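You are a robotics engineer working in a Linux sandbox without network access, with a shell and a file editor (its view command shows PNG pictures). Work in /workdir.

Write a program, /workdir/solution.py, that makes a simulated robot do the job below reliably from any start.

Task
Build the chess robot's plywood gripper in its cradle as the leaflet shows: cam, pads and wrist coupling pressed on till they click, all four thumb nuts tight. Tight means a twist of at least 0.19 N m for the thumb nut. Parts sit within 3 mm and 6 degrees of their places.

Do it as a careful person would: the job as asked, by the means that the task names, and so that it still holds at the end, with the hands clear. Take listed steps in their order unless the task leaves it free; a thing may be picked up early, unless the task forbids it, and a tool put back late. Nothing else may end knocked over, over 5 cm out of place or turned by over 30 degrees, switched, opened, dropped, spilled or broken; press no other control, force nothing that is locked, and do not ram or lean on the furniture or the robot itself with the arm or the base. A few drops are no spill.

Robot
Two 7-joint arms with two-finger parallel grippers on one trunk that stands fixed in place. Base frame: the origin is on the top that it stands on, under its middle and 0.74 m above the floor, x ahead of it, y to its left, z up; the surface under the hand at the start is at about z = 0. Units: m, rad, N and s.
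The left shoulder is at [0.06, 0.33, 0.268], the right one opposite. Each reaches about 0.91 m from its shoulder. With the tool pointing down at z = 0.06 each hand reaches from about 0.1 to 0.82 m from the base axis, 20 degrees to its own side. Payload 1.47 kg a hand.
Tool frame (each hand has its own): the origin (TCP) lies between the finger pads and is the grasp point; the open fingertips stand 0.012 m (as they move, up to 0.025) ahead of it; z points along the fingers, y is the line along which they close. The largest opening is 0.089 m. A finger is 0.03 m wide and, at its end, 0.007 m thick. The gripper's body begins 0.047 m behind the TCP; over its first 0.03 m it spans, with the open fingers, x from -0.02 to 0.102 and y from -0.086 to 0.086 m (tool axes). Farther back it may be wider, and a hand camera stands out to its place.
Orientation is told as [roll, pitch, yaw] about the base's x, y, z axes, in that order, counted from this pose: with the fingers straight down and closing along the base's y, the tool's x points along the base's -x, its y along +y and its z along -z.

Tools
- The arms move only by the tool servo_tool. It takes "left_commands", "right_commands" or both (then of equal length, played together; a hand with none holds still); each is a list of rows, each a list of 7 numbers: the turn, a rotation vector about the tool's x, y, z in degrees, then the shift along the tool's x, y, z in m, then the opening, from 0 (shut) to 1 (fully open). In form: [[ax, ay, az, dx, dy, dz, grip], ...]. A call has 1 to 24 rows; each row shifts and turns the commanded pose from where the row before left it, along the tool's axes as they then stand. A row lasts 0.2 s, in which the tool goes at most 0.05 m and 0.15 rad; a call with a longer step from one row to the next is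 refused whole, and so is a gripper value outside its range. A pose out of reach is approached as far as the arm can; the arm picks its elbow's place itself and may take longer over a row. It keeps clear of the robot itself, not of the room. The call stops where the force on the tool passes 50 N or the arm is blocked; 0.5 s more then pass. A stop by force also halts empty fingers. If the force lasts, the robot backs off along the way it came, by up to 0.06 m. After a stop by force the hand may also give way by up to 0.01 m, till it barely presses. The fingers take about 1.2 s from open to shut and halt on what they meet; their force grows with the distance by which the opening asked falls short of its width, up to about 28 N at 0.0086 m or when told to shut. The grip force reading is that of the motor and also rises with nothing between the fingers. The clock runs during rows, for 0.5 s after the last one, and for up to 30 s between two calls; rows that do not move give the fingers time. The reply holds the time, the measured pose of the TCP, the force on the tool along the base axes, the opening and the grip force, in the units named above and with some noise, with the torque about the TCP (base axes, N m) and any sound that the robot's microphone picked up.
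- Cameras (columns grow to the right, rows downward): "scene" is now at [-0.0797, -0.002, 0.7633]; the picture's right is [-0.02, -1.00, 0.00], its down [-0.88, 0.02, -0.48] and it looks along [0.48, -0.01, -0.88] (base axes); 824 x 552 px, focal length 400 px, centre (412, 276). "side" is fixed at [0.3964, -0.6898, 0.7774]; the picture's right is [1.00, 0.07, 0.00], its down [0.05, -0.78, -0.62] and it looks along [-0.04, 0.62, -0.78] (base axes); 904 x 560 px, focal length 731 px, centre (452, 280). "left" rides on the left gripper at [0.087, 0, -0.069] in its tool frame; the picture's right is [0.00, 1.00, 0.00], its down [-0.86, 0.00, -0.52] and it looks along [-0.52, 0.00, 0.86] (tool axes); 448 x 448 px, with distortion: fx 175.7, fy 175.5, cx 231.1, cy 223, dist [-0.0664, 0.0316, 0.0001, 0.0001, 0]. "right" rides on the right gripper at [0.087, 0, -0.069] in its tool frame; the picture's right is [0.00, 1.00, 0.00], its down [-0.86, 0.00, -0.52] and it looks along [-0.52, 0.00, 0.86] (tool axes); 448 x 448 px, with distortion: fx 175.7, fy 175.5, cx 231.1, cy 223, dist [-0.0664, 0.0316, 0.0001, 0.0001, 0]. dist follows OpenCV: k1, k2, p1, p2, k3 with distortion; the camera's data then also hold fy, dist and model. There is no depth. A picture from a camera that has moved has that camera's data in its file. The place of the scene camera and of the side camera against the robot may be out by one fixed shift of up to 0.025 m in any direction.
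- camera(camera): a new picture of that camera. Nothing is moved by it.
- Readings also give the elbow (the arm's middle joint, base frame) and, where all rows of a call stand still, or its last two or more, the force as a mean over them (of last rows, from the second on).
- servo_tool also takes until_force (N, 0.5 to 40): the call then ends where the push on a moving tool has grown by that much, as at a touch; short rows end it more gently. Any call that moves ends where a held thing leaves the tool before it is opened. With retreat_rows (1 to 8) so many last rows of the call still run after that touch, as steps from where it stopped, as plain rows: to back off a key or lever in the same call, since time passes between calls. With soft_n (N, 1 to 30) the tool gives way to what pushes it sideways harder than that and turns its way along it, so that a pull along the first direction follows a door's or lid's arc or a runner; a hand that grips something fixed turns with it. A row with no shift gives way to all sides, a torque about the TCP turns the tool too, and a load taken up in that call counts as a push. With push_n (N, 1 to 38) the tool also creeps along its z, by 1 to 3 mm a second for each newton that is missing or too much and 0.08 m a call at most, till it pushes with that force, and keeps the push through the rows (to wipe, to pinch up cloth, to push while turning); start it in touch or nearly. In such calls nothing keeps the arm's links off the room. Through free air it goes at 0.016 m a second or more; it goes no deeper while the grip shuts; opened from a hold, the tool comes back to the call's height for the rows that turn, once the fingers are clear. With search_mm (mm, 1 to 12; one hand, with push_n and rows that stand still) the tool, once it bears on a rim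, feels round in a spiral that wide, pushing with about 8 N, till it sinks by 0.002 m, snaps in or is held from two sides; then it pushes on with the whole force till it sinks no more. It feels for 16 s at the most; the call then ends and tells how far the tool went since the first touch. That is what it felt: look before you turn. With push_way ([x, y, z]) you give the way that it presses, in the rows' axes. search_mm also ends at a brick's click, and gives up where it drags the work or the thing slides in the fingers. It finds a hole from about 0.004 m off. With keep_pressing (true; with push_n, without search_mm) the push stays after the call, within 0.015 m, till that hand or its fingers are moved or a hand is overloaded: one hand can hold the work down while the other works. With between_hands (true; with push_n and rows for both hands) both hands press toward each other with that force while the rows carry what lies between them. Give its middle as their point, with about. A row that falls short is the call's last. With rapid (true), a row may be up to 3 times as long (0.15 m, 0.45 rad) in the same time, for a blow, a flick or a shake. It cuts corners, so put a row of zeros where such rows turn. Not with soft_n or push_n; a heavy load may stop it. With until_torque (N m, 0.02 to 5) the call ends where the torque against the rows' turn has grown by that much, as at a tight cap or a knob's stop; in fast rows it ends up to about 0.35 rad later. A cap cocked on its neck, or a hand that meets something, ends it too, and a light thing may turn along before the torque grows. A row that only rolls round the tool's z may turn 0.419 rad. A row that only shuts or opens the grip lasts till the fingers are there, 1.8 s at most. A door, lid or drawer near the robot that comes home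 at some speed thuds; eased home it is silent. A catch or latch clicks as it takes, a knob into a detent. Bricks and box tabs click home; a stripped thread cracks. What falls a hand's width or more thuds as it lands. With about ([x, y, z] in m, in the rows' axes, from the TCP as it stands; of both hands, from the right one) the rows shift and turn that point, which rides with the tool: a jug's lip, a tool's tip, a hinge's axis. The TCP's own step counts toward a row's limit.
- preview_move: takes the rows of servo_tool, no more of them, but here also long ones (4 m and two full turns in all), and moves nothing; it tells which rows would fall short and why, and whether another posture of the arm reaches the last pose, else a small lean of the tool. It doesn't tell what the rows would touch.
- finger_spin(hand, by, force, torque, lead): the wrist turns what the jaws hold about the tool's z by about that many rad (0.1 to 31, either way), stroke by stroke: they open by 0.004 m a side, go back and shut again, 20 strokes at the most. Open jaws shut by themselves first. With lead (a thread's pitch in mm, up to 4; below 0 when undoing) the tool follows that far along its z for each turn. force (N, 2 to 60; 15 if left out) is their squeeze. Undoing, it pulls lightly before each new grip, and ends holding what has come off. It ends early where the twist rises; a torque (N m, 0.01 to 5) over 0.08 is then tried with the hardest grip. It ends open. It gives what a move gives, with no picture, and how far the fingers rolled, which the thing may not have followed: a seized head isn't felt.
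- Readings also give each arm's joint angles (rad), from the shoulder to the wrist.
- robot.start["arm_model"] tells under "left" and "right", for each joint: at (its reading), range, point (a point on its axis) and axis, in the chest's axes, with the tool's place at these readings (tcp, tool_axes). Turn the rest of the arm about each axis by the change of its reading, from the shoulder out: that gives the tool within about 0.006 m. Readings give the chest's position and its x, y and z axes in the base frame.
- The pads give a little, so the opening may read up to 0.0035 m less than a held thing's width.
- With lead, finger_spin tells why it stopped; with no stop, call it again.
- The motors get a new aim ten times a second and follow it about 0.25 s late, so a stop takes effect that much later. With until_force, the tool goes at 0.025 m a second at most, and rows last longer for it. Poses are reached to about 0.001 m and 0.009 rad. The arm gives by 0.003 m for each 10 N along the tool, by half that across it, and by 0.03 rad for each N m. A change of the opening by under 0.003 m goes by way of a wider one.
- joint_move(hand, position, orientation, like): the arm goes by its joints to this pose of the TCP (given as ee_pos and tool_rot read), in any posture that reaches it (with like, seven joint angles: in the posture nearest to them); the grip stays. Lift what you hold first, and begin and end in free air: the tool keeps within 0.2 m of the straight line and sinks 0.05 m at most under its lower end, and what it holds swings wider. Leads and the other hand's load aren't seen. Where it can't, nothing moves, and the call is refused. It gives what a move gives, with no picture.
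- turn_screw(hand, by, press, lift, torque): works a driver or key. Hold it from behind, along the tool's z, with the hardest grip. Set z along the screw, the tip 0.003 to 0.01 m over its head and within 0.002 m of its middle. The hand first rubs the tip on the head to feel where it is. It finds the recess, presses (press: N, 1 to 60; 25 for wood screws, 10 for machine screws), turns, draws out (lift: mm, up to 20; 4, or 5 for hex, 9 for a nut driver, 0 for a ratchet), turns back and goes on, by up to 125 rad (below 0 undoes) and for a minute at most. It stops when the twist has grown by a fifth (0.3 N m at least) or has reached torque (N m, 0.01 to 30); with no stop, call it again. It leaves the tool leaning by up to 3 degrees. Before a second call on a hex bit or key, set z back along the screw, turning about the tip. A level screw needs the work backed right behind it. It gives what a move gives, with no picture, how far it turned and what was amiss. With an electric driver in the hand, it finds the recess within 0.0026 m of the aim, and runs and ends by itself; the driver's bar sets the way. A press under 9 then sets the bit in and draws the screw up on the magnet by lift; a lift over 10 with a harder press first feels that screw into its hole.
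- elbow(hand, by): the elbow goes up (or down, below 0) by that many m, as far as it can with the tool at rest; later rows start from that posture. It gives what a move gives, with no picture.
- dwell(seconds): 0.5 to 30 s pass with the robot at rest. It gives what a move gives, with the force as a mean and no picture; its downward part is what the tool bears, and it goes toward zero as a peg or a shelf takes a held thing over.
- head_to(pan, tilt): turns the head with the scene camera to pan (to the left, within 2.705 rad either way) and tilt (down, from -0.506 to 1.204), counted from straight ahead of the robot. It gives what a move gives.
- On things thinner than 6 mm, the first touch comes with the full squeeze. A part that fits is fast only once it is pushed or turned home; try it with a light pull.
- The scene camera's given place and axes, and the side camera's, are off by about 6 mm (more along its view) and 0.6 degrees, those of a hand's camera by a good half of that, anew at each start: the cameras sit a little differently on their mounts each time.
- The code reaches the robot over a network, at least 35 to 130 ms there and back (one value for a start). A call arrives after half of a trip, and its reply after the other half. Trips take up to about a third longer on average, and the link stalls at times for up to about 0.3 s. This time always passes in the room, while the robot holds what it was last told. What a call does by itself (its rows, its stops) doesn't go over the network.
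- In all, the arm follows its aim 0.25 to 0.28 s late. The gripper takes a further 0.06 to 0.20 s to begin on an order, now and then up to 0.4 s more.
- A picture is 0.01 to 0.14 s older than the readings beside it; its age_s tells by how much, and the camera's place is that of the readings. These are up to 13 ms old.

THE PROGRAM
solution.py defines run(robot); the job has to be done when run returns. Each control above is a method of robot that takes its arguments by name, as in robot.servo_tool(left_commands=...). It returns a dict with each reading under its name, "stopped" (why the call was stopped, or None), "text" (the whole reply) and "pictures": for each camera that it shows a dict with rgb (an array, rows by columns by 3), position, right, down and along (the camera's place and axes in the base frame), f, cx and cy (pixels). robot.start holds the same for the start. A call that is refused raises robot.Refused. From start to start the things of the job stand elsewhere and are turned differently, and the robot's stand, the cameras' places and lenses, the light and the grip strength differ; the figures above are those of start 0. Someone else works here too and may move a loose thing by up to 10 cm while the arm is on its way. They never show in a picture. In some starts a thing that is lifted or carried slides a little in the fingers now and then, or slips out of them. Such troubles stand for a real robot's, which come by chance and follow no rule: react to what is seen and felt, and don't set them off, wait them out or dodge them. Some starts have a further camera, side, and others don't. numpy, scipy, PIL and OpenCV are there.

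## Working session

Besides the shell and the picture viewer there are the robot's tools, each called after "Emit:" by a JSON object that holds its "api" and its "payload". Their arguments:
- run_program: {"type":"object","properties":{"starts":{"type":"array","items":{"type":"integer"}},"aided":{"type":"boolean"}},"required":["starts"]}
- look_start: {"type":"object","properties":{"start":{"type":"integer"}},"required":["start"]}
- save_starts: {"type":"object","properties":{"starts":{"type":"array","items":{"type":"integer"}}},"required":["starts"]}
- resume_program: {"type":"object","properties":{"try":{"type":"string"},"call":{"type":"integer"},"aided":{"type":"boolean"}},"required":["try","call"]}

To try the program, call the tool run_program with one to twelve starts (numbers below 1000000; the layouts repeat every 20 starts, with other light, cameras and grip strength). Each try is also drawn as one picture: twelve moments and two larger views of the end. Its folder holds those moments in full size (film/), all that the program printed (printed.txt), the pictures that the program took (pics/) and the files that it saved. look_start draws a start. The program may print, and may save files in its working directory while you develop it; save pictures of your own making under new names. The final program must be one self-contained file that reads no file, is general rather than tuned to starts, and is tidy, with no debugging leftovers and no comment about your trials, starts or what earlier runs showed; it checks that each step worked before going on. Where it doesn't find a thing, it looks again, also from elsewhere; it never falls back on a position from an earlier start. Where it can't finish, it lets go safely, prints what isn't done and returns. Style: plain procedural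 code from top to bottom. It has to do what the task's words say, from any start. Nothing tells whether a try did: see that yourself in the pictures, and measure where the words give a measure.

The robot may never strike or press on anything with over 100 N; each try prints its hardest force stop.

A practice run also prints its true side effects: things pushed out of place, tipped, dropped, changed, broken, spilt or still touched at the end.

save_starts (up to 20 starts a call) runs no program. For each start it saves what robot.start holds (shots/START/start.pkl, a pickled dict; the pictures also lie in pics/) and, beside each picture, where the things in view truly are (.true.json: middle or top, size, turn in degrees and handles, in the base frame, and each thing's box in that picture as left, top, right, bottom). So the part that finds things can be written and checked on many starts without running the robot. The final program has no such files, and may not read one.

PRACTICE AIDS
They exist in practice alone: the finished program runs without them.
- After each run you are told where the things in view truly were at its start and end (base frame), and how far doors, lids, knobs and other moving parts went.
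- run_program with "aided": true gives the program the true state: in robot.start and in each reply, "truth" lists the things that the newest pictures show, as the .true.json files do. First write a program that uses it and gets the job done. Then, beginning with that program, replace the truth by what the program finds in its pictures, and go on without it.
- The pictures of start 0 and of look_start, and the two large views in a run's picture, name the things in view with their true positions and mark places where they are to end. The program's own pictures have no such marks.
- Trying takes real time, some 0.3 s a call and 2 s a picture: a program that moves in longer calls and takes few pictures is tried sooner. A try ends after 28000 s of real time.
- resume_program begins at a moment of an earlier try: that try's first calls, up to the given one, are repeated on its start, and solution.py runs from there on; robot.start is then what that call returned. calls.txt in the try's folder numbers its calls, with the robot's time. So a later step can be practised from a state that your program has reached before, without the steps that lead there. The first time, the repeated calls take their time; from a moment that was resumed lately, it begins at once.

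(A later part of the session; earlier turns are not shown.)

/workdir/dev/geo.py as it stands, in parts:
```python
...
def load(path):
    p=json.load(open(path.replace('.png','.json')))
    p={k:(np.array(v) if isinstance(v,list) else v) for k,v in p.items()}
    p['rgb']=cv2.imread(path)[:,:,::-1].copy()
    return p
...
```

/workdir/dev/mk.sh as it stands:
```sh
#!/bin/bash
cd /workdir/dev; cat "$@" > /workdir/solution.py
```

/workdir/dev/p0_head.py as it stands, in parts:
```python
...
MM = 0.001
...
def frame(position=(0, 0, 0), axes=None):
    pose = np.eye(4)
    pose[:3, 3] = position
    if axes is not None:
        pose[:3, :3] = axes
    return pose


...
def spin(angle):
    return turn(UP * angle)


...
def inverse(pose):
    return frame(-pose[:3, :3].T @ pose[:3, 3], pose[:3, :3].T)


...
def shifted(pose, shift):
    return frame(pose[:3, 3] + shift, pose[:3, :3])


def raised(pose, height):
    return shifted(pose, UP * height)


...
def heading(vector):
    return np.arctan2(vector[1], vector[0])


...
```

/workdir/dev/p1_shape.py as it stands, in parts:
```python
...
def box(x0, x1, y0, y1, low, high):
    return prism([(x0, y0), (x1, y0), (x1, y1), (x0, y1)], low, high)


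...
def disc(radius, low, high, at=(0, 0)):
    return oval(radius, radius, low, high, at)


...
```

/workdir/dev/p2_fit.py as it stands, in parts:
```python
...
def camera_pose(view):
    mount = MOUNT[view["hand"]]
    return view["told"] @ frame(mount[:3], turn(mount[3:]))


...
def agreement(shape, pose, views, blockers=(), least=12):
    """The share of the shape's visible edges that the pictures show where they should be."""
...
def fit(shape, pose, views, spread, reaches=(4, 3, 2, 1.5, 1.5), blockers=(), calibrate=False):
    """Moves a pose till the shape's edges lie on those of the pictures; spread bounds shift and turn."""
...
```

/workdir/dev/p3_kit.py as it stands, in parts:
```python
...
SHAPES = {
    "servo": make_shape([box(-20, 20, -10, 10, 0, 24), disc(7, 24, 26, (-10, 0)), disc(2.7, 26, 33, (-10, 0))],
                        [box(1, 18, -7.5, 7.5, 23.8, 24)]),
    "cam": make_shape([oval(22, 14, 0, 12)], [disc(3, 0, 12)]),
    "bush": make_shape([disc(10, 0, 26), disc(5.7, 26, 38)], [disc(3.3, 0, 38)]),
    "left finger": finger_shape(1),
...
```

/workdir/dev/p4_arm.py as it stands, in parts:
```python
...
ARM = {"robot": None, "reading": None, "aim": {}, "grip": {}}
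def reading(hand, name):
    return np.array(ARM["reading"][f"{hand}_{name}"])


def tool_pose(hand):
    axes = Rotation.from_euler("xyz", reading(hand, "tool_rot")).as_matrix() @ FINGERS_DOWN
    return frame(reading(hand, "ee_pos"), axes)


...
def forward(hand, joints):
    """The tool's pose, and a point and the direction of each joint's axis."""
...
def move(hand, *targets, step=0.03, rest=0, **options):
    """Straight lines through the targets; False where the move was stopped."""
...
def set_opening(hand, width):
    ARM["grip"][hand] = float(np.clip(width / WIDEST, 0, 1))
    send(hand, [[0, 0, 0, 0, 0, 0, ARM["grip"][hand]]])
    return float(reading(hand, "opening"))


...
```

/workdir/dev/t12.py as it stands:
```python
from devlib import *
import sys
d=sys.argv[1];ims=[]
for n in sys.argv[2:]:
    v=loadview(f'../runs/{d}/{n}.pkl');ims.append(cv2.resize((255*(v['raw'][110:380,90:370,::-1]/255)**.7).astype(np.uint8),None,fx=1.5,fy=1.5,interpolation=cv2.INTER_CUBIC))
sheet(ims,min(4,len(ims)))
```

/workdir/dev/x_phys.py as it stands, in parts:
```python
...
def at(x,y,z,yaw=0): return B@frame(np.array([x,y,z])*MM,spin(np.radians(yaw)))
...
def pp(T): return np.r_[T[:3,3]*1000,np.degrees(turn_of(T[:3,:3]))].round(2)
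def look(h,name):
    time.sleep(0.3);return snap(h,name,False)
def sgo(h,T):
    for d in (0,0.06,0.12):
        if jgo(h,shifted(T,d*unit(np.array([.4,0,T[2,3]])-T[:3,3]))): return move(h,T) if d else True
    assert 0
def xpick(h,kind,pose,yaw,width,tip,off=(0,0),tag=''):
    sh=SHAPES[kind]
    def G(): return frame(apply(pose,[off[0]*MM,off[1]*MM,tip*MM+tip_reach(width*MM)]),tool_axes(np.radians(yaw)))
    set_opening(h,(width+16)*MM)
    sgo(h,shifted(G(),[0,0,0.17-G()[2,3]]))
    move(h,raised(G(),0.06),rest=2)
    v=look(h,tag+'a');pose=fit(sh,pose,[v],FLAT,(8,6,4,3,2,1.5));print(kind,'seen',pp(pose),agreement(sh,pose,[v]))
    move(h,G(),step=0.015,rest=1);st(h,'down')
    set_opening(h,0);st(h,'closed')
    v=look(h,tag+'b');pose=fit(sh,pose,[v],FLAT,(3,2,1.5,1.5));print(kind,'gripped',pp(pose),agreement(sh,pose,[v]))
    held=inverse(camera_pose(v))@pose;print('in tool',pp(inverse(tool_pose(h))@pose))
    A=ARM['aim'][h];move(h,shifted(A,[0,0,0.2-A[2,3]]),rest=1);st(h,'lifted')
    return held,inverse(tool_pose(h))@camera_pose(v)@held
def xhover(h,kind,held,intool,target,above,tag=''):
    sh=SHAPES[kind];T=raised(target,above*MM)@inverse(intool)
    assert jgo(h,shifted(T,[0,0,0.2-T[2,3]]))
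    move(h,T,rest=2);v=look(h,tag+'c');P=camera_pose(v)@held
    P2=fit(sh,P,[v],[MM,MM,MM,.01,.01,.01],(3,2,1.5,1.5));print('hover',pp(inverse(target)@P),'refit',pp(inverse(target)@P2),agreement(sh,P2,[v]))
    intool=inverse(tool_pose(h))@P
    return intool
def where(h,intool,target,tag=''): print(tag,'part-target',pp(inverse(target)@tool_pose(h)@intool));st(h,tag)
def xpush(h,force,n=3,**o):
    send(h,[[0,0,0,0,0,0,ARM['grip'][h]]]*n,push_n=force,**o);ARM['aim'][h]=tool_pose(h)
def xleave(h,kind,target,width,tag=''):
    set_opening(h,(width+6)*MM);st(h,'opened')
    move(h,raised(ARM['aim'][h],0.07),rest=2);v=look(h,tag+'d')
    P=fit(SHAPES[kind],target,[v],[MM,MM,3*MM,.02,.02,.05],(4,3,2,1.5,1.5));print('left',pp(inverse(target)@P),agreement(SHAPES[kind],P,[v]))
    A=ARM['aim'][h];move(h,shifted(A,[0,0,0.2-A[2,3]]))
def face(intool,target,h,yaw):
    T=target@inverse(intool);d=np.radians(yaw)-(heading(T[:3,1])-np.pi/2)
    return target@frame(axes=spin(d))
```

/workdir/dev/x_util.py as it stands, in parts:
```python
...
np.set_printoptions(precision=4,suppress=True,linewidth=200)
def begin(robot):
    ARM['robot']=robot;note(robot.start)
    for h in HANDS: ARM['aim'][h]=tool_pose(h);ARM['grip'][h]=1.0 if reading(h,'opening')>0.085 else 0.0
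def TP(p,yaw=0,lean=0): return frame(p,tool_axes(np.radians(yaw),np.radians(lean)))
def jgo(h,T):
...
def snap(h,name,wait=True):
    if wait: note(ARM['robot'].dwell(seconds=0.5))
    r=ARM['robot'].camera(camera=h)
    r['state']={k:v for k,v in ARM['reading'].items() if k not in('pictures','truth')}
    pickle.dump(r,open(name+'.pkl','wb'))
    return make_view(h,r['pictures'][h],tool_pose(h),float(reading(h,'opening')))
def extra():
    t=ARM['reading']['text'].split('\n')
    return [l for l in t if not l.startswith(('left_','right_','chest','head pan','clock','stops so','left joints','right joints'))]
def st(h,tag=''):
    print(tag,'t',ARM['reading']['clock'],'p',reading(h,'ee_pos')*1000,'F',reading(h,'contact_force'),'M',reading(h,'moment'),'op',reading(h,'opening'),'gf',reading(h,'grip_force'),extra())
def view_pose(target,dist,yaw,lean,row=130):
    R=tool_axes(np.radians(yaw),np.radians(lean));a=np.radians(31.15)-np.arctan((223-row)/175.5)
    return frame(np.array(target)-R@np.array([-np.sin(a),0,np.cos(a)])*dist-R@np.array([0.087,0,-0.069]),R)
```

View /tmp/m.png

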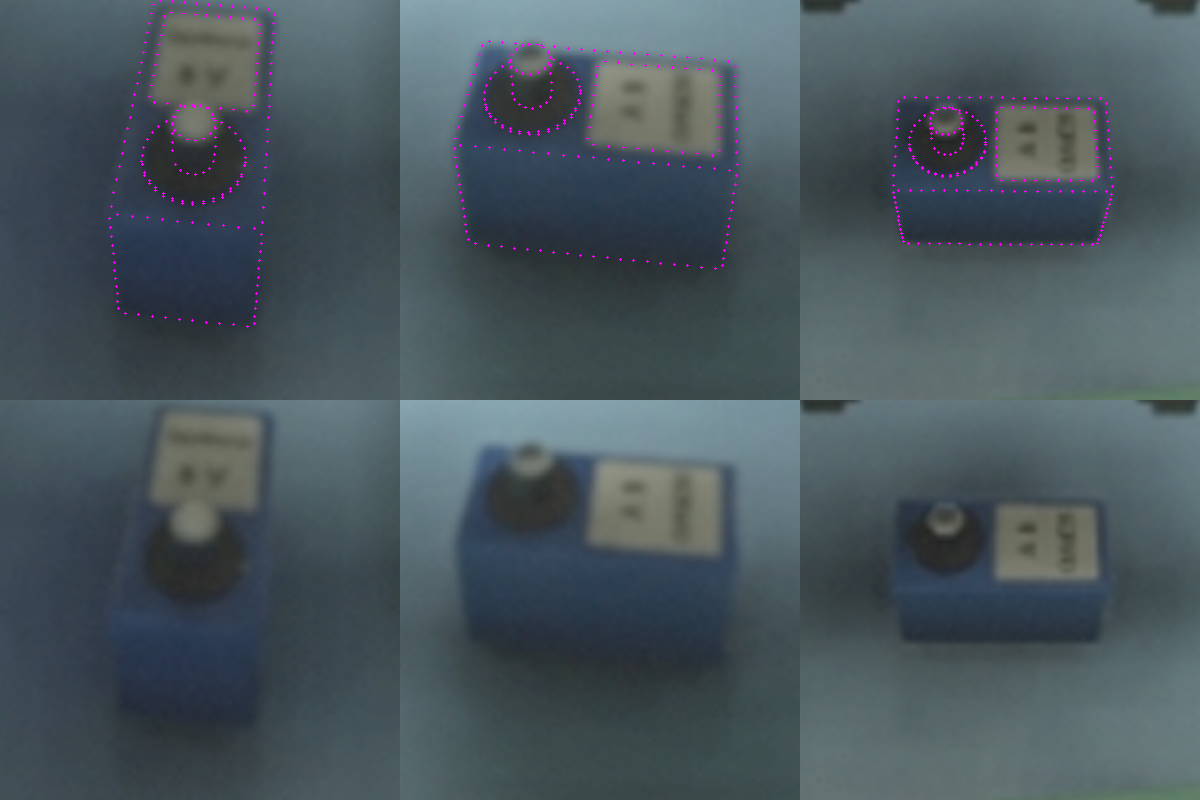

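```bash
cd /workdir/dev; python - <<'E'
s=open('p3_kit.py').read()
s=s.replace("""disc(7, 24, 26, (-10, 0)), disc(2.7, 26, 33, (-10, 0))],
                        [box(1, 18, -7.5, 7.5, 23.8, 24)])""","""disc(2.9, 24, 32.5, (-10, 0))],
                        [box(-1, 17, -7.5, 7.5, 23.8, 24), disc(7, 23.8, 24, (-10, 0))])""")
open('p3_kit.py','w').write(s)
s=open('x_phys.py').read()
s=s.replace("A=ARM['aim'][h];move(h,shifted(A,[0,0,0.2-A[2,3]]),rest=1);st(h,'lifted')","A=ARM['aim'][h];move(h,shifted(A,[0,0,0.15-A[2,3]]),rest=1);st(h,'lifted')\n    if A[0,3]<0.25: move(h,shifted(ARM['aim'][h],[0.08,0,0.03]))")
s=s.replace("sgo(h,shifted(G(),[0,0,0.17-G()[2,3]]))","sgo(h,shifted(G(),[0,0,0.15-G()[2,3]]))")
s=s.replace("    move(h,G(),step=0.015,rest=1);st(h,'down')","    assert agreement(sh,pose,[v])>0.35\n    move(h,G(),step=0.015,rest=1);st(h,'down')")
open('x_phys.py','w').write(s)
E
cat > e7.py <<'E'
def run(robot):
    begin(robot)
    jgo('left',TP([0.40,0.38,0.28],90))
    h='right'
    held,it=xpick(h,'servo',frame([.1779,.1814,0],spin(np.radians(84.4))),-95.6,20,11,(-8,0),'s')
    T=at(30,0,8)
    it=xhover(h,'servo',held,it,T,12,'s')
    move(h,raised(T,8*MM)@inverse(it),step=0.005,rest=1);where(h,it,T,'above')
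    xpush(h,8,search_mm=3);where(h,it,T,'pushed')
    xleave(h,'servo',T,20,'s')
    jgo('right',TP([0.36,-0.52,0.28],-90))
    h='left'
    held,it=xpick(h,'cam',frame([.39,.254,.014],spin(np.radians(10))),10,28,2,(0,0),'c')
    T=at(20,0,34,180)
    it=xhover(h,'cam',held,it,T,14,'c')
    move(h,raised(T,10*MM)@inverse(it),step=0.005,rest=1);where(h,it,T,'above')
    xpush(h,10,search_mm=3);where(h,it,T,'pushed')
    xpush(h,25,n=8);where(h,it,T,'pushed25')
    xleave(h,'cam',T,28,'c')
E
./mk.sh p0*.py p1*.py p2*.py p3*.py p4*.py x_util.py x_phys.py e7.py
```

```text
(no output)
```

Emit:
{"api": "run_program", "payload": {"starts": [0], "aided": true}}

```text
start 0: the program ran to its end; ended at 73 s after 39 calls; force stops 0; side effects: none; picture: runs/013_start0/film.png
truly, at the start (base frame, m): servo motor middle [0.177, 0.181, 0.017], turned -5.0 degrees; pivot bush middle [0.325, 0.248, 0.033], turned 126.0 degrees; plywood finger middle [0.289, 0.14, 0.026], turned 160.0 degrees; collar middle [0.253, -0.046, 0.019], turned -85.0 degrees; pivot bush middle [0.455, 0.165, 0.033], turned -146.0 degrees; plywood finger middle [0.243, 0.318, 0.026], turned -174.0 degrees; collar middle [0.379, 0.325, 0.019], turned 1.0 degrees; spacer middle [0.516, -0.103, 0.039], turned 42.0 degrees; spacer middle [0.196, -0.26, 0.006], turned -96.0 degrees; spacer middle [0.334, -0.295, 0.039], turned 91.0 degrees; spacer middle [0.204, -0.084, 0.025], turned -119.0 degrees; cover plate middle [0.416, -0.181, 0.026], turned -179.0 degrees; oval cam middle [0.39, 0.254, 0.02], turned -80.0 degrees; grip pad middle [0.448, 0.072, 0.021], turned -114.0 degrees; grip pad middle [0.321, -0.117, 0.021], turned 136.0 degrees; thumb nut middle [0.474,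 -0.379, 0.021], turned -131.0 degrees
truly, at the end (base frame, m): servo motor middle [0.451, -0.025, 0.04], turned -90.0 degrees; pivot bush middle [0.325, 0.248, 0.033], turned 126.0 degrees; plywood finger middle [0.289, 0.14, 0.026], turned 160.0 degrees; collar middle [0.253, -0.046, 0.019], turned -85.0 degrees; pivot bush middle [0.455, 0.165, 0.033], turned -146.0 degrees; plywood finger middle [0.243, 0.318, 0.026], turned -174.0 degrees; collar middle [0.379, 0.325, 0.019], turned 1.0 degrees; spacer middle [0.516, -0.103, 0.039], turned 42.0 degrees; spacer middle [0.196, -0.26, 0.006], turned -96.0 degrees; spacer middle [0.334, -0.295, 0.039], turned 91.0 degrees; spacer middle [0.204, -0.084, 0.025], turned -119.0 degrees; cover plate middle [0.416, -0.181, 0.026], turned -179.0 degrees; oval cam middle [0.441, -0.025, 0.056], turned 89.0 degrees; grip pad middle [0.448, 0.072, 0.021], turned -114.0 degrees; grip pad middle [0.321, -0.117, 0.021], turned 136.0 degrees; thumb nut middle [0.474, -0.379, 0.021], turned -131.0 degrees
8  0.1 -0.7] M [-0.04  0.01  0.  ] op 0.02 gf 27.7 []
servo gripped [178.8  180.3    0.     0.    -0.    84.28] 0.545920715147343
in tool [   7.73    0.38   36.97 -179.83   -0.5     0.36]
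lifted t 13.8 p [176.5 173.7 149.6] F [ 0.6 -0.4  0.3] M [-0.01 -0.01 -0.01] op 0.02 gf 28.1 []
hover [  8.9  -75.94 154.53   0.28   0.02   0.05] refit [  8.53 -75.96 153.9    0.27  -0.07   0.04] 0.5991962554226524
above part-target [ 1.73 -0.48  9.43  0.28  0.02  0.05]
above t 27.8 p [444.8 -24.9  68.4] F [ 1.5 -1.4 -1.3] M [-0.03  0.    0.04] op 0.02 gf 27.5 []
pushed part-target [-1.38  0.13  1.07 -0.12 -0.26 -0.07]
pushed t 32.1 p [441.5 -24.   60. ] F [-0.6 -0.6  1.2] M [ 0.03  0.03 -0.01] op 0.02 gf 28.0 ['the right tool went since the first touch: [-0.0036, 0.0004, -0.0057]', 'stopped in row 3 (right hand): it sank and bears again, or is held from two sides; the commanded pose is now the measured one']
opened t 33.1 p [441.8 -23.8  59.9] F [0.3 0.  0.8] M [0.03 0.   0.01] op 0.0259 gf 0.1 []
left [-0.34  0.14  0.25 -0.11 -0.42  0.12] 0.6560590007676208
cam seen [390.41 254.26  14.     0.    -0.     9.84] 0.7560630382856769
down t 47.1 p [389.8 253.   40. ] F [ 0.2  0.5 -0.6] M [ 0.   -0.02  0.02] op 0.0435 gf 0.0 []
closed t 48.5 p [390.7 253.   39.8] F [-0.5 -0.5  0.2] M [-0.01  0.02  0.  ] op 0.0281 gf 27.8 []
cam gripped [390.85 253.5   14.     0.    -0.    10.3 ] 0.44508589234891194
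in tool [ -0.26   0.36  25.8    0.61 179.94   0.36]
lifted t 50.4 p [391.7 252.7 148.8] F [0.7 0.  0.1] M [-0.02 -0.01 -0.01] op 0.0281 gf 28.3 []
hover [ -0.55  -0.89 122.71   0.14  -0.21  -0.11] refit [ -0.19  -1.07 122.4    0.17   0.02  -0.11] 0.6849474073048495
above part-target [ 0.95 -0.18 11.01  0.14 -0.21 -0.11]
above t 62.1 p [438.8 -23.8  84.9] F [-0.1  0.2  0. ] M [0.01 0.01 0.02] op 0.0281 gf 27.5 []
pushed part-target [-0.19  0.54  1.53 -0.03  0.31 -0.17]
pushed t 66.1 p [439.7 -24.6  75.4] F [ 0.2 -0.1  1.5] M [ 0.01  0.04 -0.02] op 0.0281 gf 27.4 ['the left tool went since the first touch: [0.0009, -0.0001, -0.0072]', 'heard: snap', 'stopped in row 3 (left hand): it sank and bears again, or is held from two sides; the commanded pose is now the measured one']
pushed25 part-target [-3.37  1.12 -5.86 -0.03  0.71  0.06]
pushed25 t 68.3 p [442.7 -25.2  68. ] F [-5.   7.9 20.9] M [0.18 0.1  0.01] op 0.0281 gf 28.3 []
opened t 70.3 p [442.3 -25.   68.1] F [-0.4 -0.2 -0.3] M [-0.03  0.   -0.01] op 0.0336 gf 0.0 []
left [-0.07  0.37  0.37 -0.05  0.1  -0.25] 0.7749966565347757
```

```bash
cd /workdir/runs/013_start0; cut -c1-330 calls.txt | sed -n 10,22p
```

```text
10 14.9 s servo_tool
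11 17.4 s joint_move
12 19.3 s servo_tool
13 19.6 s camera
14 25.1 s servo_tool
15 27.8 s servo_tool
16 32.1 s servo_tool
17 33.1 s servo_tool
18 34.7 s servo_tool
19 35.0 s camera
20 36.2 s servo_tool
21 40.1 s joint_move
22 41.7 s servo_tool
```

```bash
cd /workdir/dev; python - <<'E'
s=open('x_phys.py').read()
s=s.replace("held=inverse(camera_pose(v))@pose;print('in tool',pp(inverse(tool_pose(h))@pose))","held=inverse(camera_pose(v))@pose;it=inverse(tool_pose(h))@pose;print('in tool',pp(it))")
s=s.replace("return held,inverse(tool_pose(h))@camera_pose(v)@held","return held,it")
s=s.replace("st(h,'down')","").replace("st(h,'lifted')","pass").replace(";st(h,'opened')","")
s=s.replace("    v=look(h,tag+'a');pose=fit","""    v=look(h,tag+'a');key=kind.split()[-1]
    tr=[t for t in LAST['r']['truth'] if key in t['name']]
    if key in('bush','collar','pad','spacer') and tr:
        c=min(tr,key=lambda t:np.linalg.norm(t['centre'][:2]-pose[:2,3]))['centre']
        if np.linalg.norm(c[:2]-pose[:2,3])>0.01: print('MOVED',c);return xpick(h,kind,frame([c[0],c[1],pose[2,3]]),yaw,width,tip,off,tag)
    pose=fit""")
s=s.replace("def xpush","""def xinsert(h,kind,held,it,T,above,width,force=10,tag='',search=3):
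    it=xhover(h,kind,held,it,T,above+4,tag)
    move(h,raised(T,above*MM)@inverse(it),step=0.005,rest=1);print('above',pp(inverse(T)@tool_pose(h)@it))
    xpush(h,force,search_mm=search);where(h,it,T,'pushed')
    return it
def xpush""")
open('x_phys.py','w').write(s)
s=open('x_util.py').read()
s=s.replace("    r['state']=","    LAST['r']=r\n    r['state']=").replace("def begin(robot):\n","LAST={}\ndef begin(robot):\n    if 'arm_model' not in robot.start: print('no arm model');robot.start['arm_model']=pickle.load(open('/workdir/shots/0/start.pkl','rb'))['arm_model']\n")
s=s.replace("def st(h,tag=''):\n    print(tag,'t',ARM['reading']['clock'],'p',reading(h,'ee_pos')*1000,","def st(h,tag=''):\n    print(tag,'t',ARM['reading']['clock'],")
s=s.replace("return [l for l in t if","return [l.replace('; the commanded pose is now the measured one','') for l in t if")
open('x_util.py','w').write(s)
E
cat > e7.py <<'E'
def run(robot):
    begin(robot)
    h='left'
    for k,(p,t) in enumerate((((.325,.248),-24),((.455,.165),24))):
        held,it=xpick(h,'bush',frame([*p,.014]),90,20,16,(0,0),'b%d'%k)
        T=face(it,at(-20,t,8),h,90)
        xinsert(h,'bush',held,it,T,49,20,8,'b%d'%k)
        xleave(h,'bush',T,20,'b%d'%k)
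    for k,(p,yaw) in enumerate((((.289,.14),160),((.243,.318),-174))):
        set_opening(h,0.05);sgo(h,TP([p[0]+0.02,p[1],0.17],90));v=look(h,'f%dx'%k);best=[]
        for kind in ('left finger','right finger'):
            for dy in (90,-90):
                P=frame([*p,.014],spin(np.radians(yaw+dy)))@frame([.025,0,0])
                P=fit(SHAPES[kind],P,[v],[8*MM,8*MM,1e-5,1e-5,1e-5,0.2],(12,10,8,6,4,3,2,1.5));best.append((agreement(SHAPES[kind],P,[v]),kind,P))
        a,kind,P=max(best,key=lambda b:b[0]);print([round(b[0],2) for b in best],kind,pp(P))
        y=np.degrees(heading(P[:3,0]))
        held,it=xpick(h,kind,P,y+180,34,2,(0,0),'f%d'%k)
        T=at(-20,24 if kind=='left finger' else -24,34)
        xinsert(h,kind,held,it,T,23,34,8,'f%d'%k)
        xleave(h,kind,T,34,'f%d'%k)
E
./mk.sh p0*.py p1*.py p2*.py p3*.py p4*.py x_util.py x_phys.py e7.py
```

```text
(no output)
```

Emit:
{"api": "resume_program", "payload": {"try": "013_start0", "call": 39, "aided": true}}

```text
start 0: the program ran to its end; ended at 228 s after 75 calls; force stops 0; side effects: pressed on wallx+ with the arm or base; picture: runs/014_start0/film.png
truly, at the start (base frame, m): servo motor middle [0.177, 0.181, 0.017], turned -5.0 degrees; pivot bush middle [0.325, 0.248, 0.033], turned 126.0 degrees; plywood finger middle [0.289, 0.14, 0.026], turned 160.0 degrees; collar middle [0.253, -0.046, 0.019], turned -85.0 degrees; pivot bush middle [0.455, 0.165, 0.033], turned -146.0 degrees; plywood finger middle [0.243, 0.318, 0.026], turned -174.0 degrees; collar middle [0.379, 0.325, 0.019], turned 1.0 degrees; spacer middle [0.516, -0.103, 0.039], turned 42.0 degrees; spacer middle [0.196, -0.26, 0.006], turned -96.0 degrees; spacer middle [0.334, -0.295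, 0.039], turned 91.0 degrees; spacer middle [0.204, -0.084, 0.025], turned -119.0 degrees; cover plate middle [0.416, -0.181, 0.026], turned -179.0 degrees; oval cam middle [0.39, 0.254, 0.02], turned -80.0 degrees; grip pad middle [0.448, 0.072, 0.021], turned -114.0 degrees; grip pad middle [0.321, -0.117, 0.021], turned 136.0 degrees; thumb nut middle [0.474, -0.379, 0.021], turned -131.0 degrees
truly, at the end (base frame, m): servo motor middle [0.451, -0.024, 0.04], turned -89.0 degrees; pivot bush middle [0.401, -0.048, 0.042], turned 114.0 degrees; plywood finger middle [0.376, 0.0, 0.061], turned -89.0 degrees; collar middle [0.253, -0.046, 0.019], turned -85.0 degrees; pivot bush middle [0.401, -0.001, 0.042], turned -154.0 degrees; plywood finger middle [0.243, 0.318, 0.026], turned -174.0 degrees; collar middle [0.379, 0.325, 0.019], turned 1.0 degrees; spacer middle [0.516, -0.103, 0.039], turned 42.0 degrees; spacer middle [0.196, -0.26, 0.006], turned -96.0 degrees; spacer middle [0.334, -0.295, 0.039], turned 91.0 degrees; spacer middle [0.204, -0.084, 0.025], turned -119.0 degrees; cover plate middle [0.416, -0.181, 0.026], turned -179.0 degrees; oval cam middle [0.441, -0.024, 0.056], turned 90.0 degrees; grip pad middle [0.448, 0.072, 0.021], turned -114.0 degrees; grip pad middle [0.321, -0.117, 0.021], turned 136.0 degrees; thumb nut middle [0.474, -0.379, 0.021], turned -131.0 degrees
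.4 F [-0.8  0.1 -0.3] M [ 0.   -0.03  0.  ] op 0.0197 gf 27.8 []
bush gripped [456.38 165.31  14.     0.     0.    -0.11] 0.37486241534301384
in tool [  -0.91   -1.25   41.7  -127.04  127.29    0.25]
hover [ 0.99 -0.04 52.59 -0.08 -0.22 -0.22] refit [ 0.87 -0.26 52.78 -0.2  -0.21 -0.23] 0.5000833469156641
above [ 1.09 -0.34 47.89 -0.08 -0.22 -0.22]
pushed part-target [ 1.32  0.27  0.18 -0.07  0.3   0.12]
pushed t 134.2 F [-0.7  1.3  1.2] M [ 0.04  0.   -0.02] op 0.0183 gf 27.8 ['the left tool went since the first touch: [0.0008, 0.0004, -0.0009]', 'stopped in row 3 (left hand): it sank and bears again, or is held from two sides']
left [ 0.59  0.15  0.53 -0.21  0.18  0.04] 0.5333461567140857
[np.float64(0.74), np.float64(0.27), np.float64(0.61), np.float64(0.29)] left finger [ 280.    116.68   14.     -0.     -0.   -110.29]
left finger seen [ 279.89  116.69   14.     -0.      0.   -110.31] 0.8384774107344706
closed t 148.4 F [-0.9  0.1 -0.7] M [-0.03 -0.01 -0.07] op 0.0339 gf 27.7 []
left finger gripped [ 280.25  116.9    14.     -0.      0.   -110.  ] 0.7946696037888508
in tool [ -0.52  -0.67  26.6  179.94  -0.15  -0.18]
hover [ 2.66  0.93 27.    0.06 -0.07 -0.24] refit [ 2.35  0.9  26.73  0.02  0.02 -0.21] 0.7564128299329792
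above [ 0.91  0.73 23.69  0.06  0.05 -0.24]
pushed part-target [ 3.22  0.45 -1.31 -0.4   0.22  0.75]
pushed t 175.1 F [2.  0.  6.6] M [ 0.04 -0.08 -0.02] op 0.0339 gf 28.2 ['the left tool went since the first touch: [0.0017, 0.0005, -0.0018]']
left [ 0.98  0.61  0.18 -0.1   0.54  0.94] 0.6479016099095791
[np.float64(0.63), np.float64(0.32), np.float64(0.79), np.float64(0.31)] right finger [248.2  292.99  14.    -0.    -0.   -84.52]
right finger seen [248.01 292.7   14.    -0.    -0.   -84.43] 0.804746487468374
closed t 193.5 F [-0.2 -0.2 -0.4] M [ 0.01 -0.01 -0.02] op 0.0 gf 22.1 ['hardest press of base, trunk or arm so far: 164 N']
right finger gripped [248.12 293.02  14.    -0.    -0.   -84.37] 0.843740268915348
in tool [   9.26   -0.29   74.   -179.18   -2.41   -0.02]
hover [ 0.66  0.82 27.51  0.18 -0.13  0.19] refit [ 1.2   0.53 27.26  0.2  -0.1   0.19] 0.1583070459552803
above [-0.14  1.42 22.11  0.18 -0.13  0.19]
pushed part-target [  1.81   2.43 -27.09  -0.45  -0.03  -0.27]
pushed t 223.4 F [-5.  -1.8  9. ] M [-0.04  0.03 -0.02] op 0.0 gf 23.0 ['the left tool went since the first touch: [0.0012, 0.003, -0.0001]', 'hardest press of base, trunk or arm so far: 164 N']
left [-0.12  0.13 -0.72 -0.02 -0.49  0.36] 0.24468654792980052
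```

```bash
cd /workdir/dev; head -20 ../runs/014_start0/printed.txt | cut -c1-220; cat > t14.py <<'E'
from devlib import *
class R: start=pickle.load(open('/workdir/shots/0/start.pkl','rb'))
ARM['robot']=R
for n in 'b0a b0b b0c f0x f0a f0b f0c f1x f1a f1b'.split():
    s=pickle.load(open(f'../runs/014_start0/{n}.pkl','rb'))['state'];q=np.array(s['left_joint angles']);T,P,A=forward('left',q)
    print(n,np.array(s['left_ee_pos']),q,'elbow',P[3],'bulge',(P[3]+0.11*A[3])[1]+0.06)
E
python t14.py
```

```text
bush seen [325.96 247.93  14.     0.     0.    -0.  ] 0.7534705862199987
closed t 83.3 F [-0.1 -0.8 -0.1] M [ 0.02 -0.02  0.01] op 0.0196 gf 27.7 []
bush gripped [326.91 248.16  14.    -0.     0.    -0.11] 0.4239609308569959
in tool [  -0.77   -0.9    41.8  -127.42  127.14    0.25]
hover [-0.97 -0.6  53.68 -0.08  0.08 -0.08] refit [-0.71 -0.58 53.85 -0.16  0.09 -0.08] 0.4525220122800396
above [-0.69 -0.9  48.98 -0.08 -0.04 -0.08]
pushed part-target [ 0.93 -0.58  0.27 -0.19  0.48 -0.2 ]
pushed t 103.2 F [0.  0.4 1.3] M [0.02 0.03 0.01] op 0.0183 gf 28.4 ['the left tool went since the first touch: [0.0017, 0.0, -0.0007]', 'stopped in row 3 (left hand): it sank and bears again, or is held from two sides']
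left [ 0.44  0.49  2.29 -0.23  0.07  0.  ] 0.3370910612903561
bush seen [456.08 164.97  14.     0.     0.    -0.02] 0.6801744502923686
closed t 114.4 F [-0.8  0.1 -0.3] M [ 0.   -0.03  0.  ] op 0.0197 gf 27.8 []
bush gripped [456.38 165.31  14.     0.     0.    -0.11] 0.37486241534301384
in tool [  -0.91   -1.25   41.7  -127.04  127.29    0.25]
hover [ 0.99 -0.04 52.59 -0.08 -0.22 -0.22] refit [ 0.87 -0.26 52.78 -0.2  -0.21 -0.23] 0.5000833469156641
above [ 1.09 -0.34 47.89 -0.08 -0.22 -0.22]
pushed part-target [ 1.32  0.27  0.18 -0.07  0.3   0.12]
pushed t 134.2 F [-0.7  1.3  1.2] M [ 0.04  0.   -0.02] op 0.0183 gf 27.8 ['the left tool went since the first touch: [0.0008, 0.0004, -0.0009]', 'stopped in row 3 (left hand): it sank and bears again, or is held from tw
left [ 0.59  0.15  0.53 -0.21  0.18  0.04] 0.5333461567140857
[np.float64(0.74), np.float64(0.27), np.float64(0.61), np.float64(0.29)] left finger [ 280.    116.68   14.     -0.     -0.   -110.29]
left finger seen [ 279.89  116.69   14.     -0.      0.   -110.31] 0.8384774107344706
b0a [0.3248 0.2469 0.1153] [ 0.    -0.525  0.335  2.855  0.23   0.803 -1.438] elbow [-0.0439  0.3127  0.5464] bulge 0.4766123102642716
b0b [0.3261 0.2473 0.0558] [-0.017 -0.3    0.372  2.913  0.213  0.522 -1.417] elbow [0.0205 0.3102 0.5623] bulge 0.473338631322974
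b0c [ 0.3995 -0.0487  0.1175] [ 0.791  0.265  0.052  2.042 -0.017  0.838 -0.721] elbow [0.1476 0.2375 0.537 ] bulge 0.3707798694267529
f0x [0.3092 0.1403 0.1698] [ 0.051 -0.562  0.578  2.655  0.353  0.998 -1.21 ] elbow [-0.0602  0.3074  0.5393] bulge 0.4568226760931822
f0a [0.2784 0.1163 0.1004] [ 0.183 -0.412  0.639  2.78   0.361  0.731 -1.414] elbow [-0.0231  0.3135  0.5533] bulge 0.4494006550804755
f0b [0.2794 0.1166 0.0406] [ 0.101 -0.162  0.726  2.827  0.244  0.447 -1.321] elbow [0.0481 0.2962 0.5635] bulge 0.43073825854094205
f0c [0.4028 0.0006 0.1017] [ 0.586  0.201  0.183  2.189 -0.054  0.759  0.796] elbow [0.1456 0.2617 0.5447] bulge 0.40092463309293414
f1x [0.2633 0.3178 0.1697] [-0.208 -1.037  0.257  2.946  0.236  1.225 -1.731] elbow [-0.1588  0.2702  0.4608] bulge 0.43721442301835367
f1a [0.247  0.2927 0.1014] [-0.126 -1.028  0.452  3.124  0.45   1.042 -1.595] elbow [-0.1618  0.2788  0.4598] bulge 0.44006873549899667
f1b [0.2477 0.3023 0.088 ] [ 0.349 -0.927 -0.312  3.147 -0.307  0.935 -1.1  ] elbow [-0.1265  0.415   0.4838] bulge 0.5803326636053756
```

View /workdir/runs/014_start0/film.png

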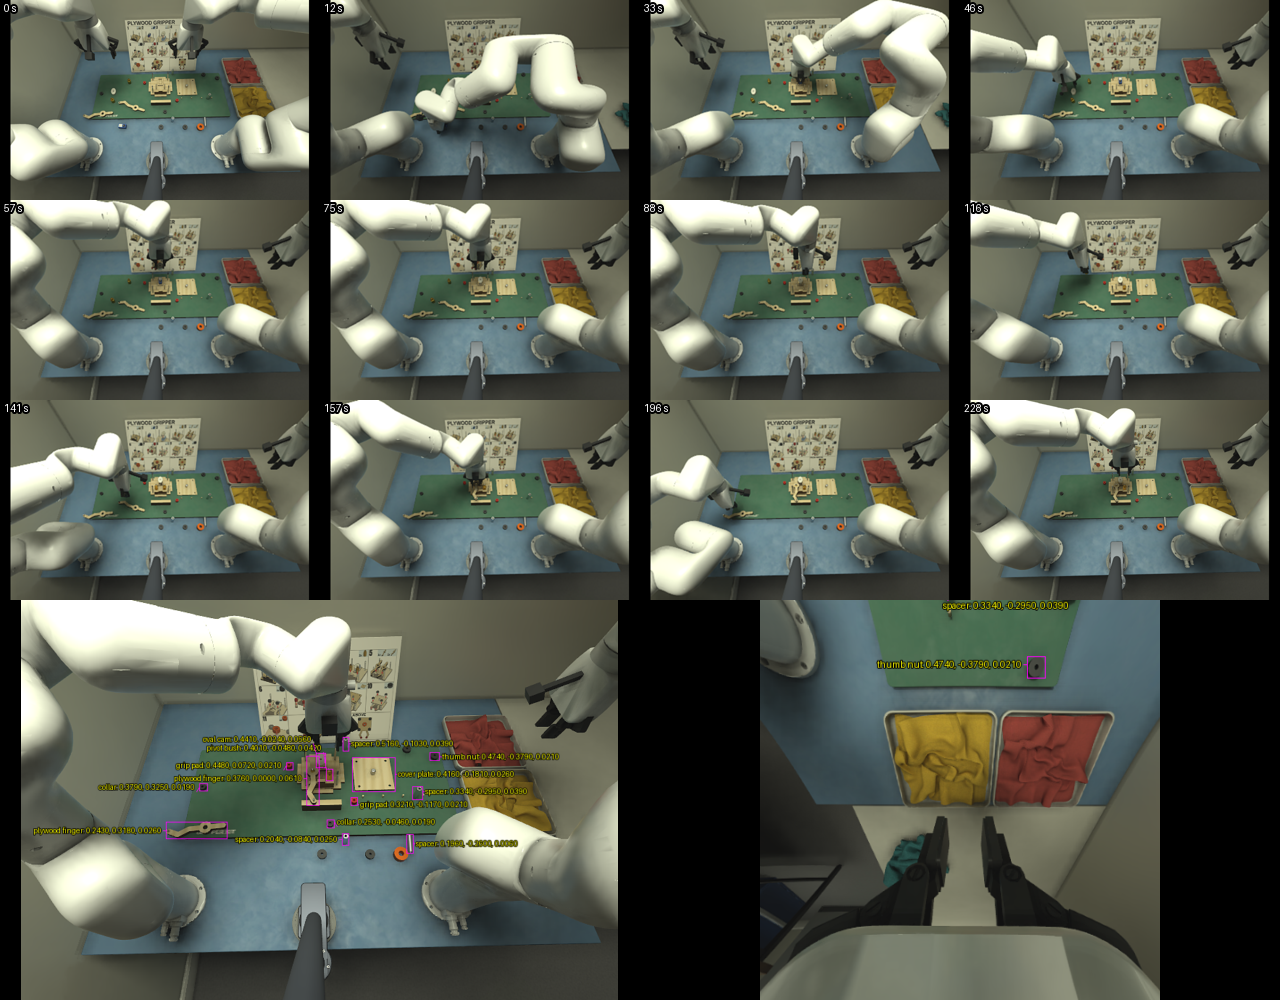

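```bash
cd /workdir/dev
grep -n "" ../runs/014_start0/calls.txt | awk '$2>170 && $2<186' ; python - <<'E'
s=open('x_phys.py').read()
s=s.replace("""    xpush(h,force,search_mm=search);where(h,it,T,'pushed')
""","""    move(h,raised(T,-3*MM)@inverse(it),step=0.005,until_force=4);where(h,it,T,'touched')
    z=(inverse(T)@tool_pose(h)@it)[2,3]
    if z>2.5*MM: xpush(h,force,search_mm=search);where(h,it,T,'searched')
""")
open('x_phys.py','w').write(s)
E
cat > e7.py <<'E'
def run(robot):
    begin(robot)
    jgo('left',TP([0.40,0.42,0.30],90))
    h='right';kind='right finger';P=frame([.2481,.2928,.014],spin(np.radians(-84.4)))
    jgo('left',TP([0.50,0.44,0.30],90))
    held,it=xpick(h,kind,P,95.6,34,2,(0,0),'f1')
    T=at(-20,-24,34)
    xinsert(h,kind,held,it,T,23,34,8,'f1');xleave(h,kind,T,34,'f1')
    for k,(h,p,t) in enumerate((('right',(.253,-.046),-24),('left',(.379,.325),24))):
        if h=='left': jgo('right',TP([0.36,-0.52,0.28],-90))
        held,it=xpick(h,'collar',frame([*p,.014]),-90 if h=='right' else 90,20,2,(0,0),'k%d'%k)
        T=face(it,at(-20,t,47),h,0)
        xinsert(h,'collar',held,it,T,10,20,8,'k%d'%k);xleave(h,'collar',T,20,'k%d'%k)
    jgo(h,view_pose(at(-90,0,46)[:3,3],0.16,180,10,170));v=look(h,'fing');F=[]
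    for kind,t in (('left finger',24),('right finger',-24)):
        P=fit(SHAPES[kind],at(-20,t,34),[v],[MM,MM,MM,.01,.01,.05],(6,4,3,2,1.5,1.5));print(kind,pp(inverse(B)@P),agreement(SHAPES[kind],P,[v]));F.append(P)
    for k,(h,p) in enumerate((('left',(.448,.072)),('right',(.321,-.117)))):
        if h=='right': jgo('left',TP([0.40,0.38,0.28],90))
        held,it=xpick(h,'pad',frame([*p,.014]),180 if h=='left' else -170,18,3,(0,0),'p%d'%k)
        T=face(it,F[k]@frame([-.098,0,.012]),h,0)
        it=xinsert(h,'pad',held,it,T,13,18,10,'p%d'%k)
        xpush(h,12,n=8);where(h,it,T,'pressed')
        xleave(h,'pad',T,18,'p%d'%k)
E
./mk.sh p0*.py p1*.py p2*.py p3*.py p4*.py x_util.py x_phys.py e7.py
```

```text
89:89 175.1 s servo_tool
90:90 176.4 s servo_tool
91:91 178.0 s servo_tool
92:92 178.3 s camera
93:93 179.4 s servo_tool
94:94 180.3 s servo_tool
95:95 183.9 s joint_move
96:96 184.3 s camera
97:97 185.2 s servo_tool
```

Emit:
{"api": "resume_program", "payload": {"try": "014_start0", "call": 93, "aided": true}}

```text
start 0: the program ran to its end; ended at 312 s after 98 calls; force stops 0; side effects: none; picture: runs/015_start0/film.png
truly, at the start (base frame, m): servo motor middle [0.177, 0.181, 0.017], turned -5.0 degrees; pivot bush middle [0.325, 0.248, 0.033], turned 126.0 degrees; plywood finger middle [0.289, 0.14, 0.026], turned 160.0 degrees; collar middle [0.253, -0.046, 0.019], turned -85.0 degrees; pivot bush middle [0.455, 0.165, 0.033], turned -146.0 degrees; plywood finger middle [0.243, 0.318, 0.026], turned -174.0 degrees; collar middle [0.379, 0.325, 0.019], turned 1.0 degrees; spacer middle [0.516, -0.103, 0.039], turned 42.0 degrees; spacer middle [0.196, -0.26, 0.006], turned -96.0 degrees; spacer middle [0.334,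 -0.295, 0.039], turned 91.0 degrees; spacer middle [0.204, -0.084, 0.025], turned -119.0 degrees; cover plate middle [0.416, -0.181, 0.026], turned -179.0 degrees; oval cam middle [0.39, 0.254, 0.02], turned -80.0 degrees; grip pad middle [0.448, 0.072, 0.021], turned -114.0 degrees; grip pad middle [0.321, -0.117, 0.021], turned 136.0 degrees; thumb nut middle [0.474, -0.379, 0.021], turned -131.0 degrees
truly, at the end (base frame, m): servo motor middle [0.452, -0.024, 0.04], turned -90.0 degrees; pivot bush middle [0.402, -0.048, 0.042], turned 122.0 degrees; plywood finger middle [0.377, 0.001, 0.061], turned -91.0 degrees; collar middle [0.402, -0.049, 0.066], turned 4.0 degrees; plywood finger middle [0.377, -0.049, 0.061], turned -91.0 degrees; collar middle [0.402, 0.0, 0.066], turned -90.0 degrees; spacer middle [0.516, -0.103, 0.039], turned 42.0 degrees; spacer middle [0.196, -0.26, 0.006], turned -96.0 degrees; spacer middle [0.334, -0.295, 0.039], turned 91.0 degrees; spacer middle [0.204, -0.084, 0.025], turned -119.0 degrees; cover plate middle [0.416, -0.181, 0.026], turned -179.0 degrees; oval cam middle [0.442, -0.025, 0.056], turned 89.0 degrees; grip pad middle [0.304, 0.001, 0.068], turned 69.0 degrees; grip pad middle [0.304, -0.047, 0.068], turned -56.0 degrees; thumb nut middle [0.474, -0.379, 0.021], turned -131.0 degrees; thumb nut middle [0.17, -0.022, 0.007], turned -67.0 degrees
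.1    0.67] 0.5466053680326054
pad seen [449.96  72.6   14.    -0.     0.     0.06] 0.7776072406848331
closed t 261.9 F [-1.1  0.1 -1.1] M [-0.02  0.03  0.03] op 0.0167 gf 28.2 []
pad gripped [449.62  73.1   14.    -0.     0.     0.06] 0.4168486336200616
in tool [   0.02   -0.26   27.9  -179.89   -0.05   -0.  ]
hover [-1.4  -0.71 16.29 -0.02 -0.04  0.09] refit [-1.56 -0.61 16.27 -0.03 -0.06  0.09] 0.3982164065636433
above [ 0.29 -0.11 12.79 -0.02 -0.04  0.09]
touched part-target [ 0.08 -0.15  9.59  0.09 -0.04  0.09]
touched t 271.9 F [ 0.4  0.2 -0.3] M [-0.02 -0.01  0.01] op 0.0167 gf 27.9 ["stopped in row 3 (left hand): the force on the tool changed by as much as was asked; the commanded pose now lies on the row's line, as far along as the tool got"]
searched part-target [ 0.14  0.67  0.11 -0.08  0.42  0.32]
searched t 274.1 F [-0.4  0.2  1.6] M [0.04 0.04 0.04] op 0.0167 gf 28.1 ['the left tool went since the first touch: [0.0001, -0.0005, -0.0007]', 'heard: snap', 'stopped in row 3 (left hand): it sank and bears again, or is held from two sides']
pressed part-target [-0.57  1.83 -0.28  0.03  0.64  0.32]
pressed t 276.2 F [-1.6  1.8 12.1] M [0.14 0.06 0.02] op 0.0167 gf 27.7 []
left [ 0.01  1.34  0.21 -0.26  0.02  0.02] 0.6362979649932805
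pad seen [ 321.56 -116.65   14.     -0.      0.     -0.11] 0.8218006197155993
closed t 292.7 F [ 0.1 -0.2  0.4] M [ 0.    0.03 -0.02] op 0.0176 gf 27.7 []
pad gripped [ 321.77 -117.03   14.      0.     -0.     -0.11] 0.5674230853839733
in tool [  0.93  -0.15  27.7  179.16  16.13  -0.02]
hover [-1.83 -0.55 17.82  0.02  0.15  0.01] refit [-1.93 -0.77 17.77  0.03  0.12  0.01] 0.4402017979705964
above [-0.13 -0.45 13.12  0.02  0.15  0.01]
touched part-target [-0.39 -0.7  10.22  0.02  0.15  0.01]
touched t 302.9 F [-0.3 -0.2  0.1] M [0.   0.01 0.  ] op 0.0176 gf 28.0 ["stopped in row 2 (right hand): the force on the tool changed by as much as was asked; the commanded pose now lies on the row's line, as far along as the tool got"]
searched part-target [ 0.05 -1.22  0.12  0.04  0.03  0.01]
searched t 305.2 F [-1.2 -0.6  1.1] M [0.   0.01 0.  ] op 0.0176 gf 28.2 ['the right tool went since the first touch: [-0.0003, 0.0001, -0.0089]', 'heard: snap', 'stopped in row 3 (right hand): it sank and bears again, or is held from two sides']
pressed part-target [-0.18 -2.51 -0.08 -0.04  0.14  0.01]
pressed t 307.4 F [-3.5 -2.4 11.7] M [-0.04  0.09 -0.02] op 0.0176 gf 27.7 []
left [ 0.22 -1.46  0.3   0.32  0.04  0.04] 0.7224799007071493
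```

```bash
cd /workdir/dev; head -34 ../runs/015_start0/printed.txt | cut -c1-170; python t12.py 015_start0 f1c k0c k1d fing p0c p0d p1c p1d
```

```text
right finger seen [247.76 293.09  14.    -0.    -0.   -84.74] 0.8442924100275132
closed t 180.2 F [-0.2 -0.5  1. ] M [0.03 0.04 0.01] op 0.0337 gf 27.8 []
right finger gripped [247.62 293.26  14.    -0.    -0.   -84.59] 0.828352548299799
in tool [ -0.11  -0.59  27.1  179.88   0.61  -0.27]
hover [ 0.83 -0.03 27.32 -0.02 -0.05  0.11] refit [ 0.62 -0.   27.01  0.07  0.    0.05] 0.8435166790788484
above [-0.07  0.37 23.02 -0.02 -0.05  0.11]
touched part-target [-0.07  0.67  0.72 -0.02 -0.05  0.11]
touched t 191.5 F [0.7 0.4 1.2] M [0.04 0.02 0.  ] op 0.0337 gf 28.1 ["stopped in row 6 (right hand): the force on the tool changed by as much as was asked; the commanded
left [ 0.09  0.8   0.54 -0.11  0.05  0.03] 0.7849204447979448
collar seen [253.45 -46.15  14.     0.    -0.    -0.01] 0.5992289305431792
closed t 204.6 F [0.5 0.  0.2] M [-0.03  0.02 -0.01] op 0.0201 gf 28.2 []
collar gripped [253.77 -45.26  14.     0.     0.    -0.04] 0.24922499847549323
in tool [   0.25    0.47   26.3  -127.32 -127.01    0.25]
hover [ 0.49  0.3  14.03  0.05 -0.17 -0.22] refit [ 0.51  0.08 13.99  0.08 -0.17 -0.22] 0.5223188217944886
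above [ 0.59  0.1   9.73  0.05 -0.17 -0.22]
touched part-target [ 0.59 -0.2   8.43  0.05 -0.17 -0.22]
touched t 213.4 F [ 0.  -1.2  1. ] M [-0.03  0.03 -0.02] op 0.0201 gf 27.6 ["stopped in row 2 (right hand): the force on the tool changed by as much as was asked; the com
searched part-target [-1.16  0.87  0.33 -0.24 -0.28 -0.28]
searched t 216.2 F [-0.2  0.2  1. ] M [ 0.03  0.01 -0.01] op 0.0201 gf 27.9 ['the right tool went since the first touch: [-0.0012, -0.0017, -0.0079]', 'stopped in row 3 (
left [-1.02 -0.02  0.41  0.03 -0.13  0.02] 0.7754501774976397
collar seen [379.98 325.31  14.     0.     0.    -0.07] 0.5837127960961339
closed t 229.9 F [-0.4 -0.1 -0.1] M [-0.01  0.01  0.  ] op 0.0201 gf 28.0 []
collar gripped [381.53 325.37  14.     0.     0.    -0.07] 0.362477574262355
in tool [  -0.62   -1.19   28.3  -127.44  126.89   -0.  ]
hover [-0.99  1.64 14.91 -0.06  0.16 -0.13] refit [-1.07  1.45 14.5  -0.08  0.16 -0.13] 0.3809432989357951
above [ 0.52  1.15 10.81 -0.06  0.16 -0.13]
touched part-target [ 0.82  0.99  8.7  -0.18  0.16 -0.13]
touched t 239.5 F [ 0.  -0.3  0.7] M [0.02 0.03 0.02] op 0.0201 gf 27.8 ["stopped in row 2 (left hand): the force on the tool changed by as much as was asked; the command
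searched part-target [-0.37  0.81  0.61  0.28 -0.07 -0.13]
searched t 243.7 F [ 0.2 -0.2  0.1] M [-0.03  0.    0.  ] op 0.0201 gf 28.1 ['the left tool went since the first touch: [-0.0007, 0.0011, -0.0078]', 'stopped in row 3 (le
left [-0.39  0.2   0.38 -0.04 -0.04  0.  ] 0.7041638892713092
left finger [-19.58  22.95  34.45   0.07   0.12  -2.26] 0.5464714969528024
right finger [-18.81 -24.18  34.36   0.03   0.1    0.67] 0.5466053680326054
pad seen [449.96  72.6   14.    -0.     0.     0.06] 0.7776072406848331
```

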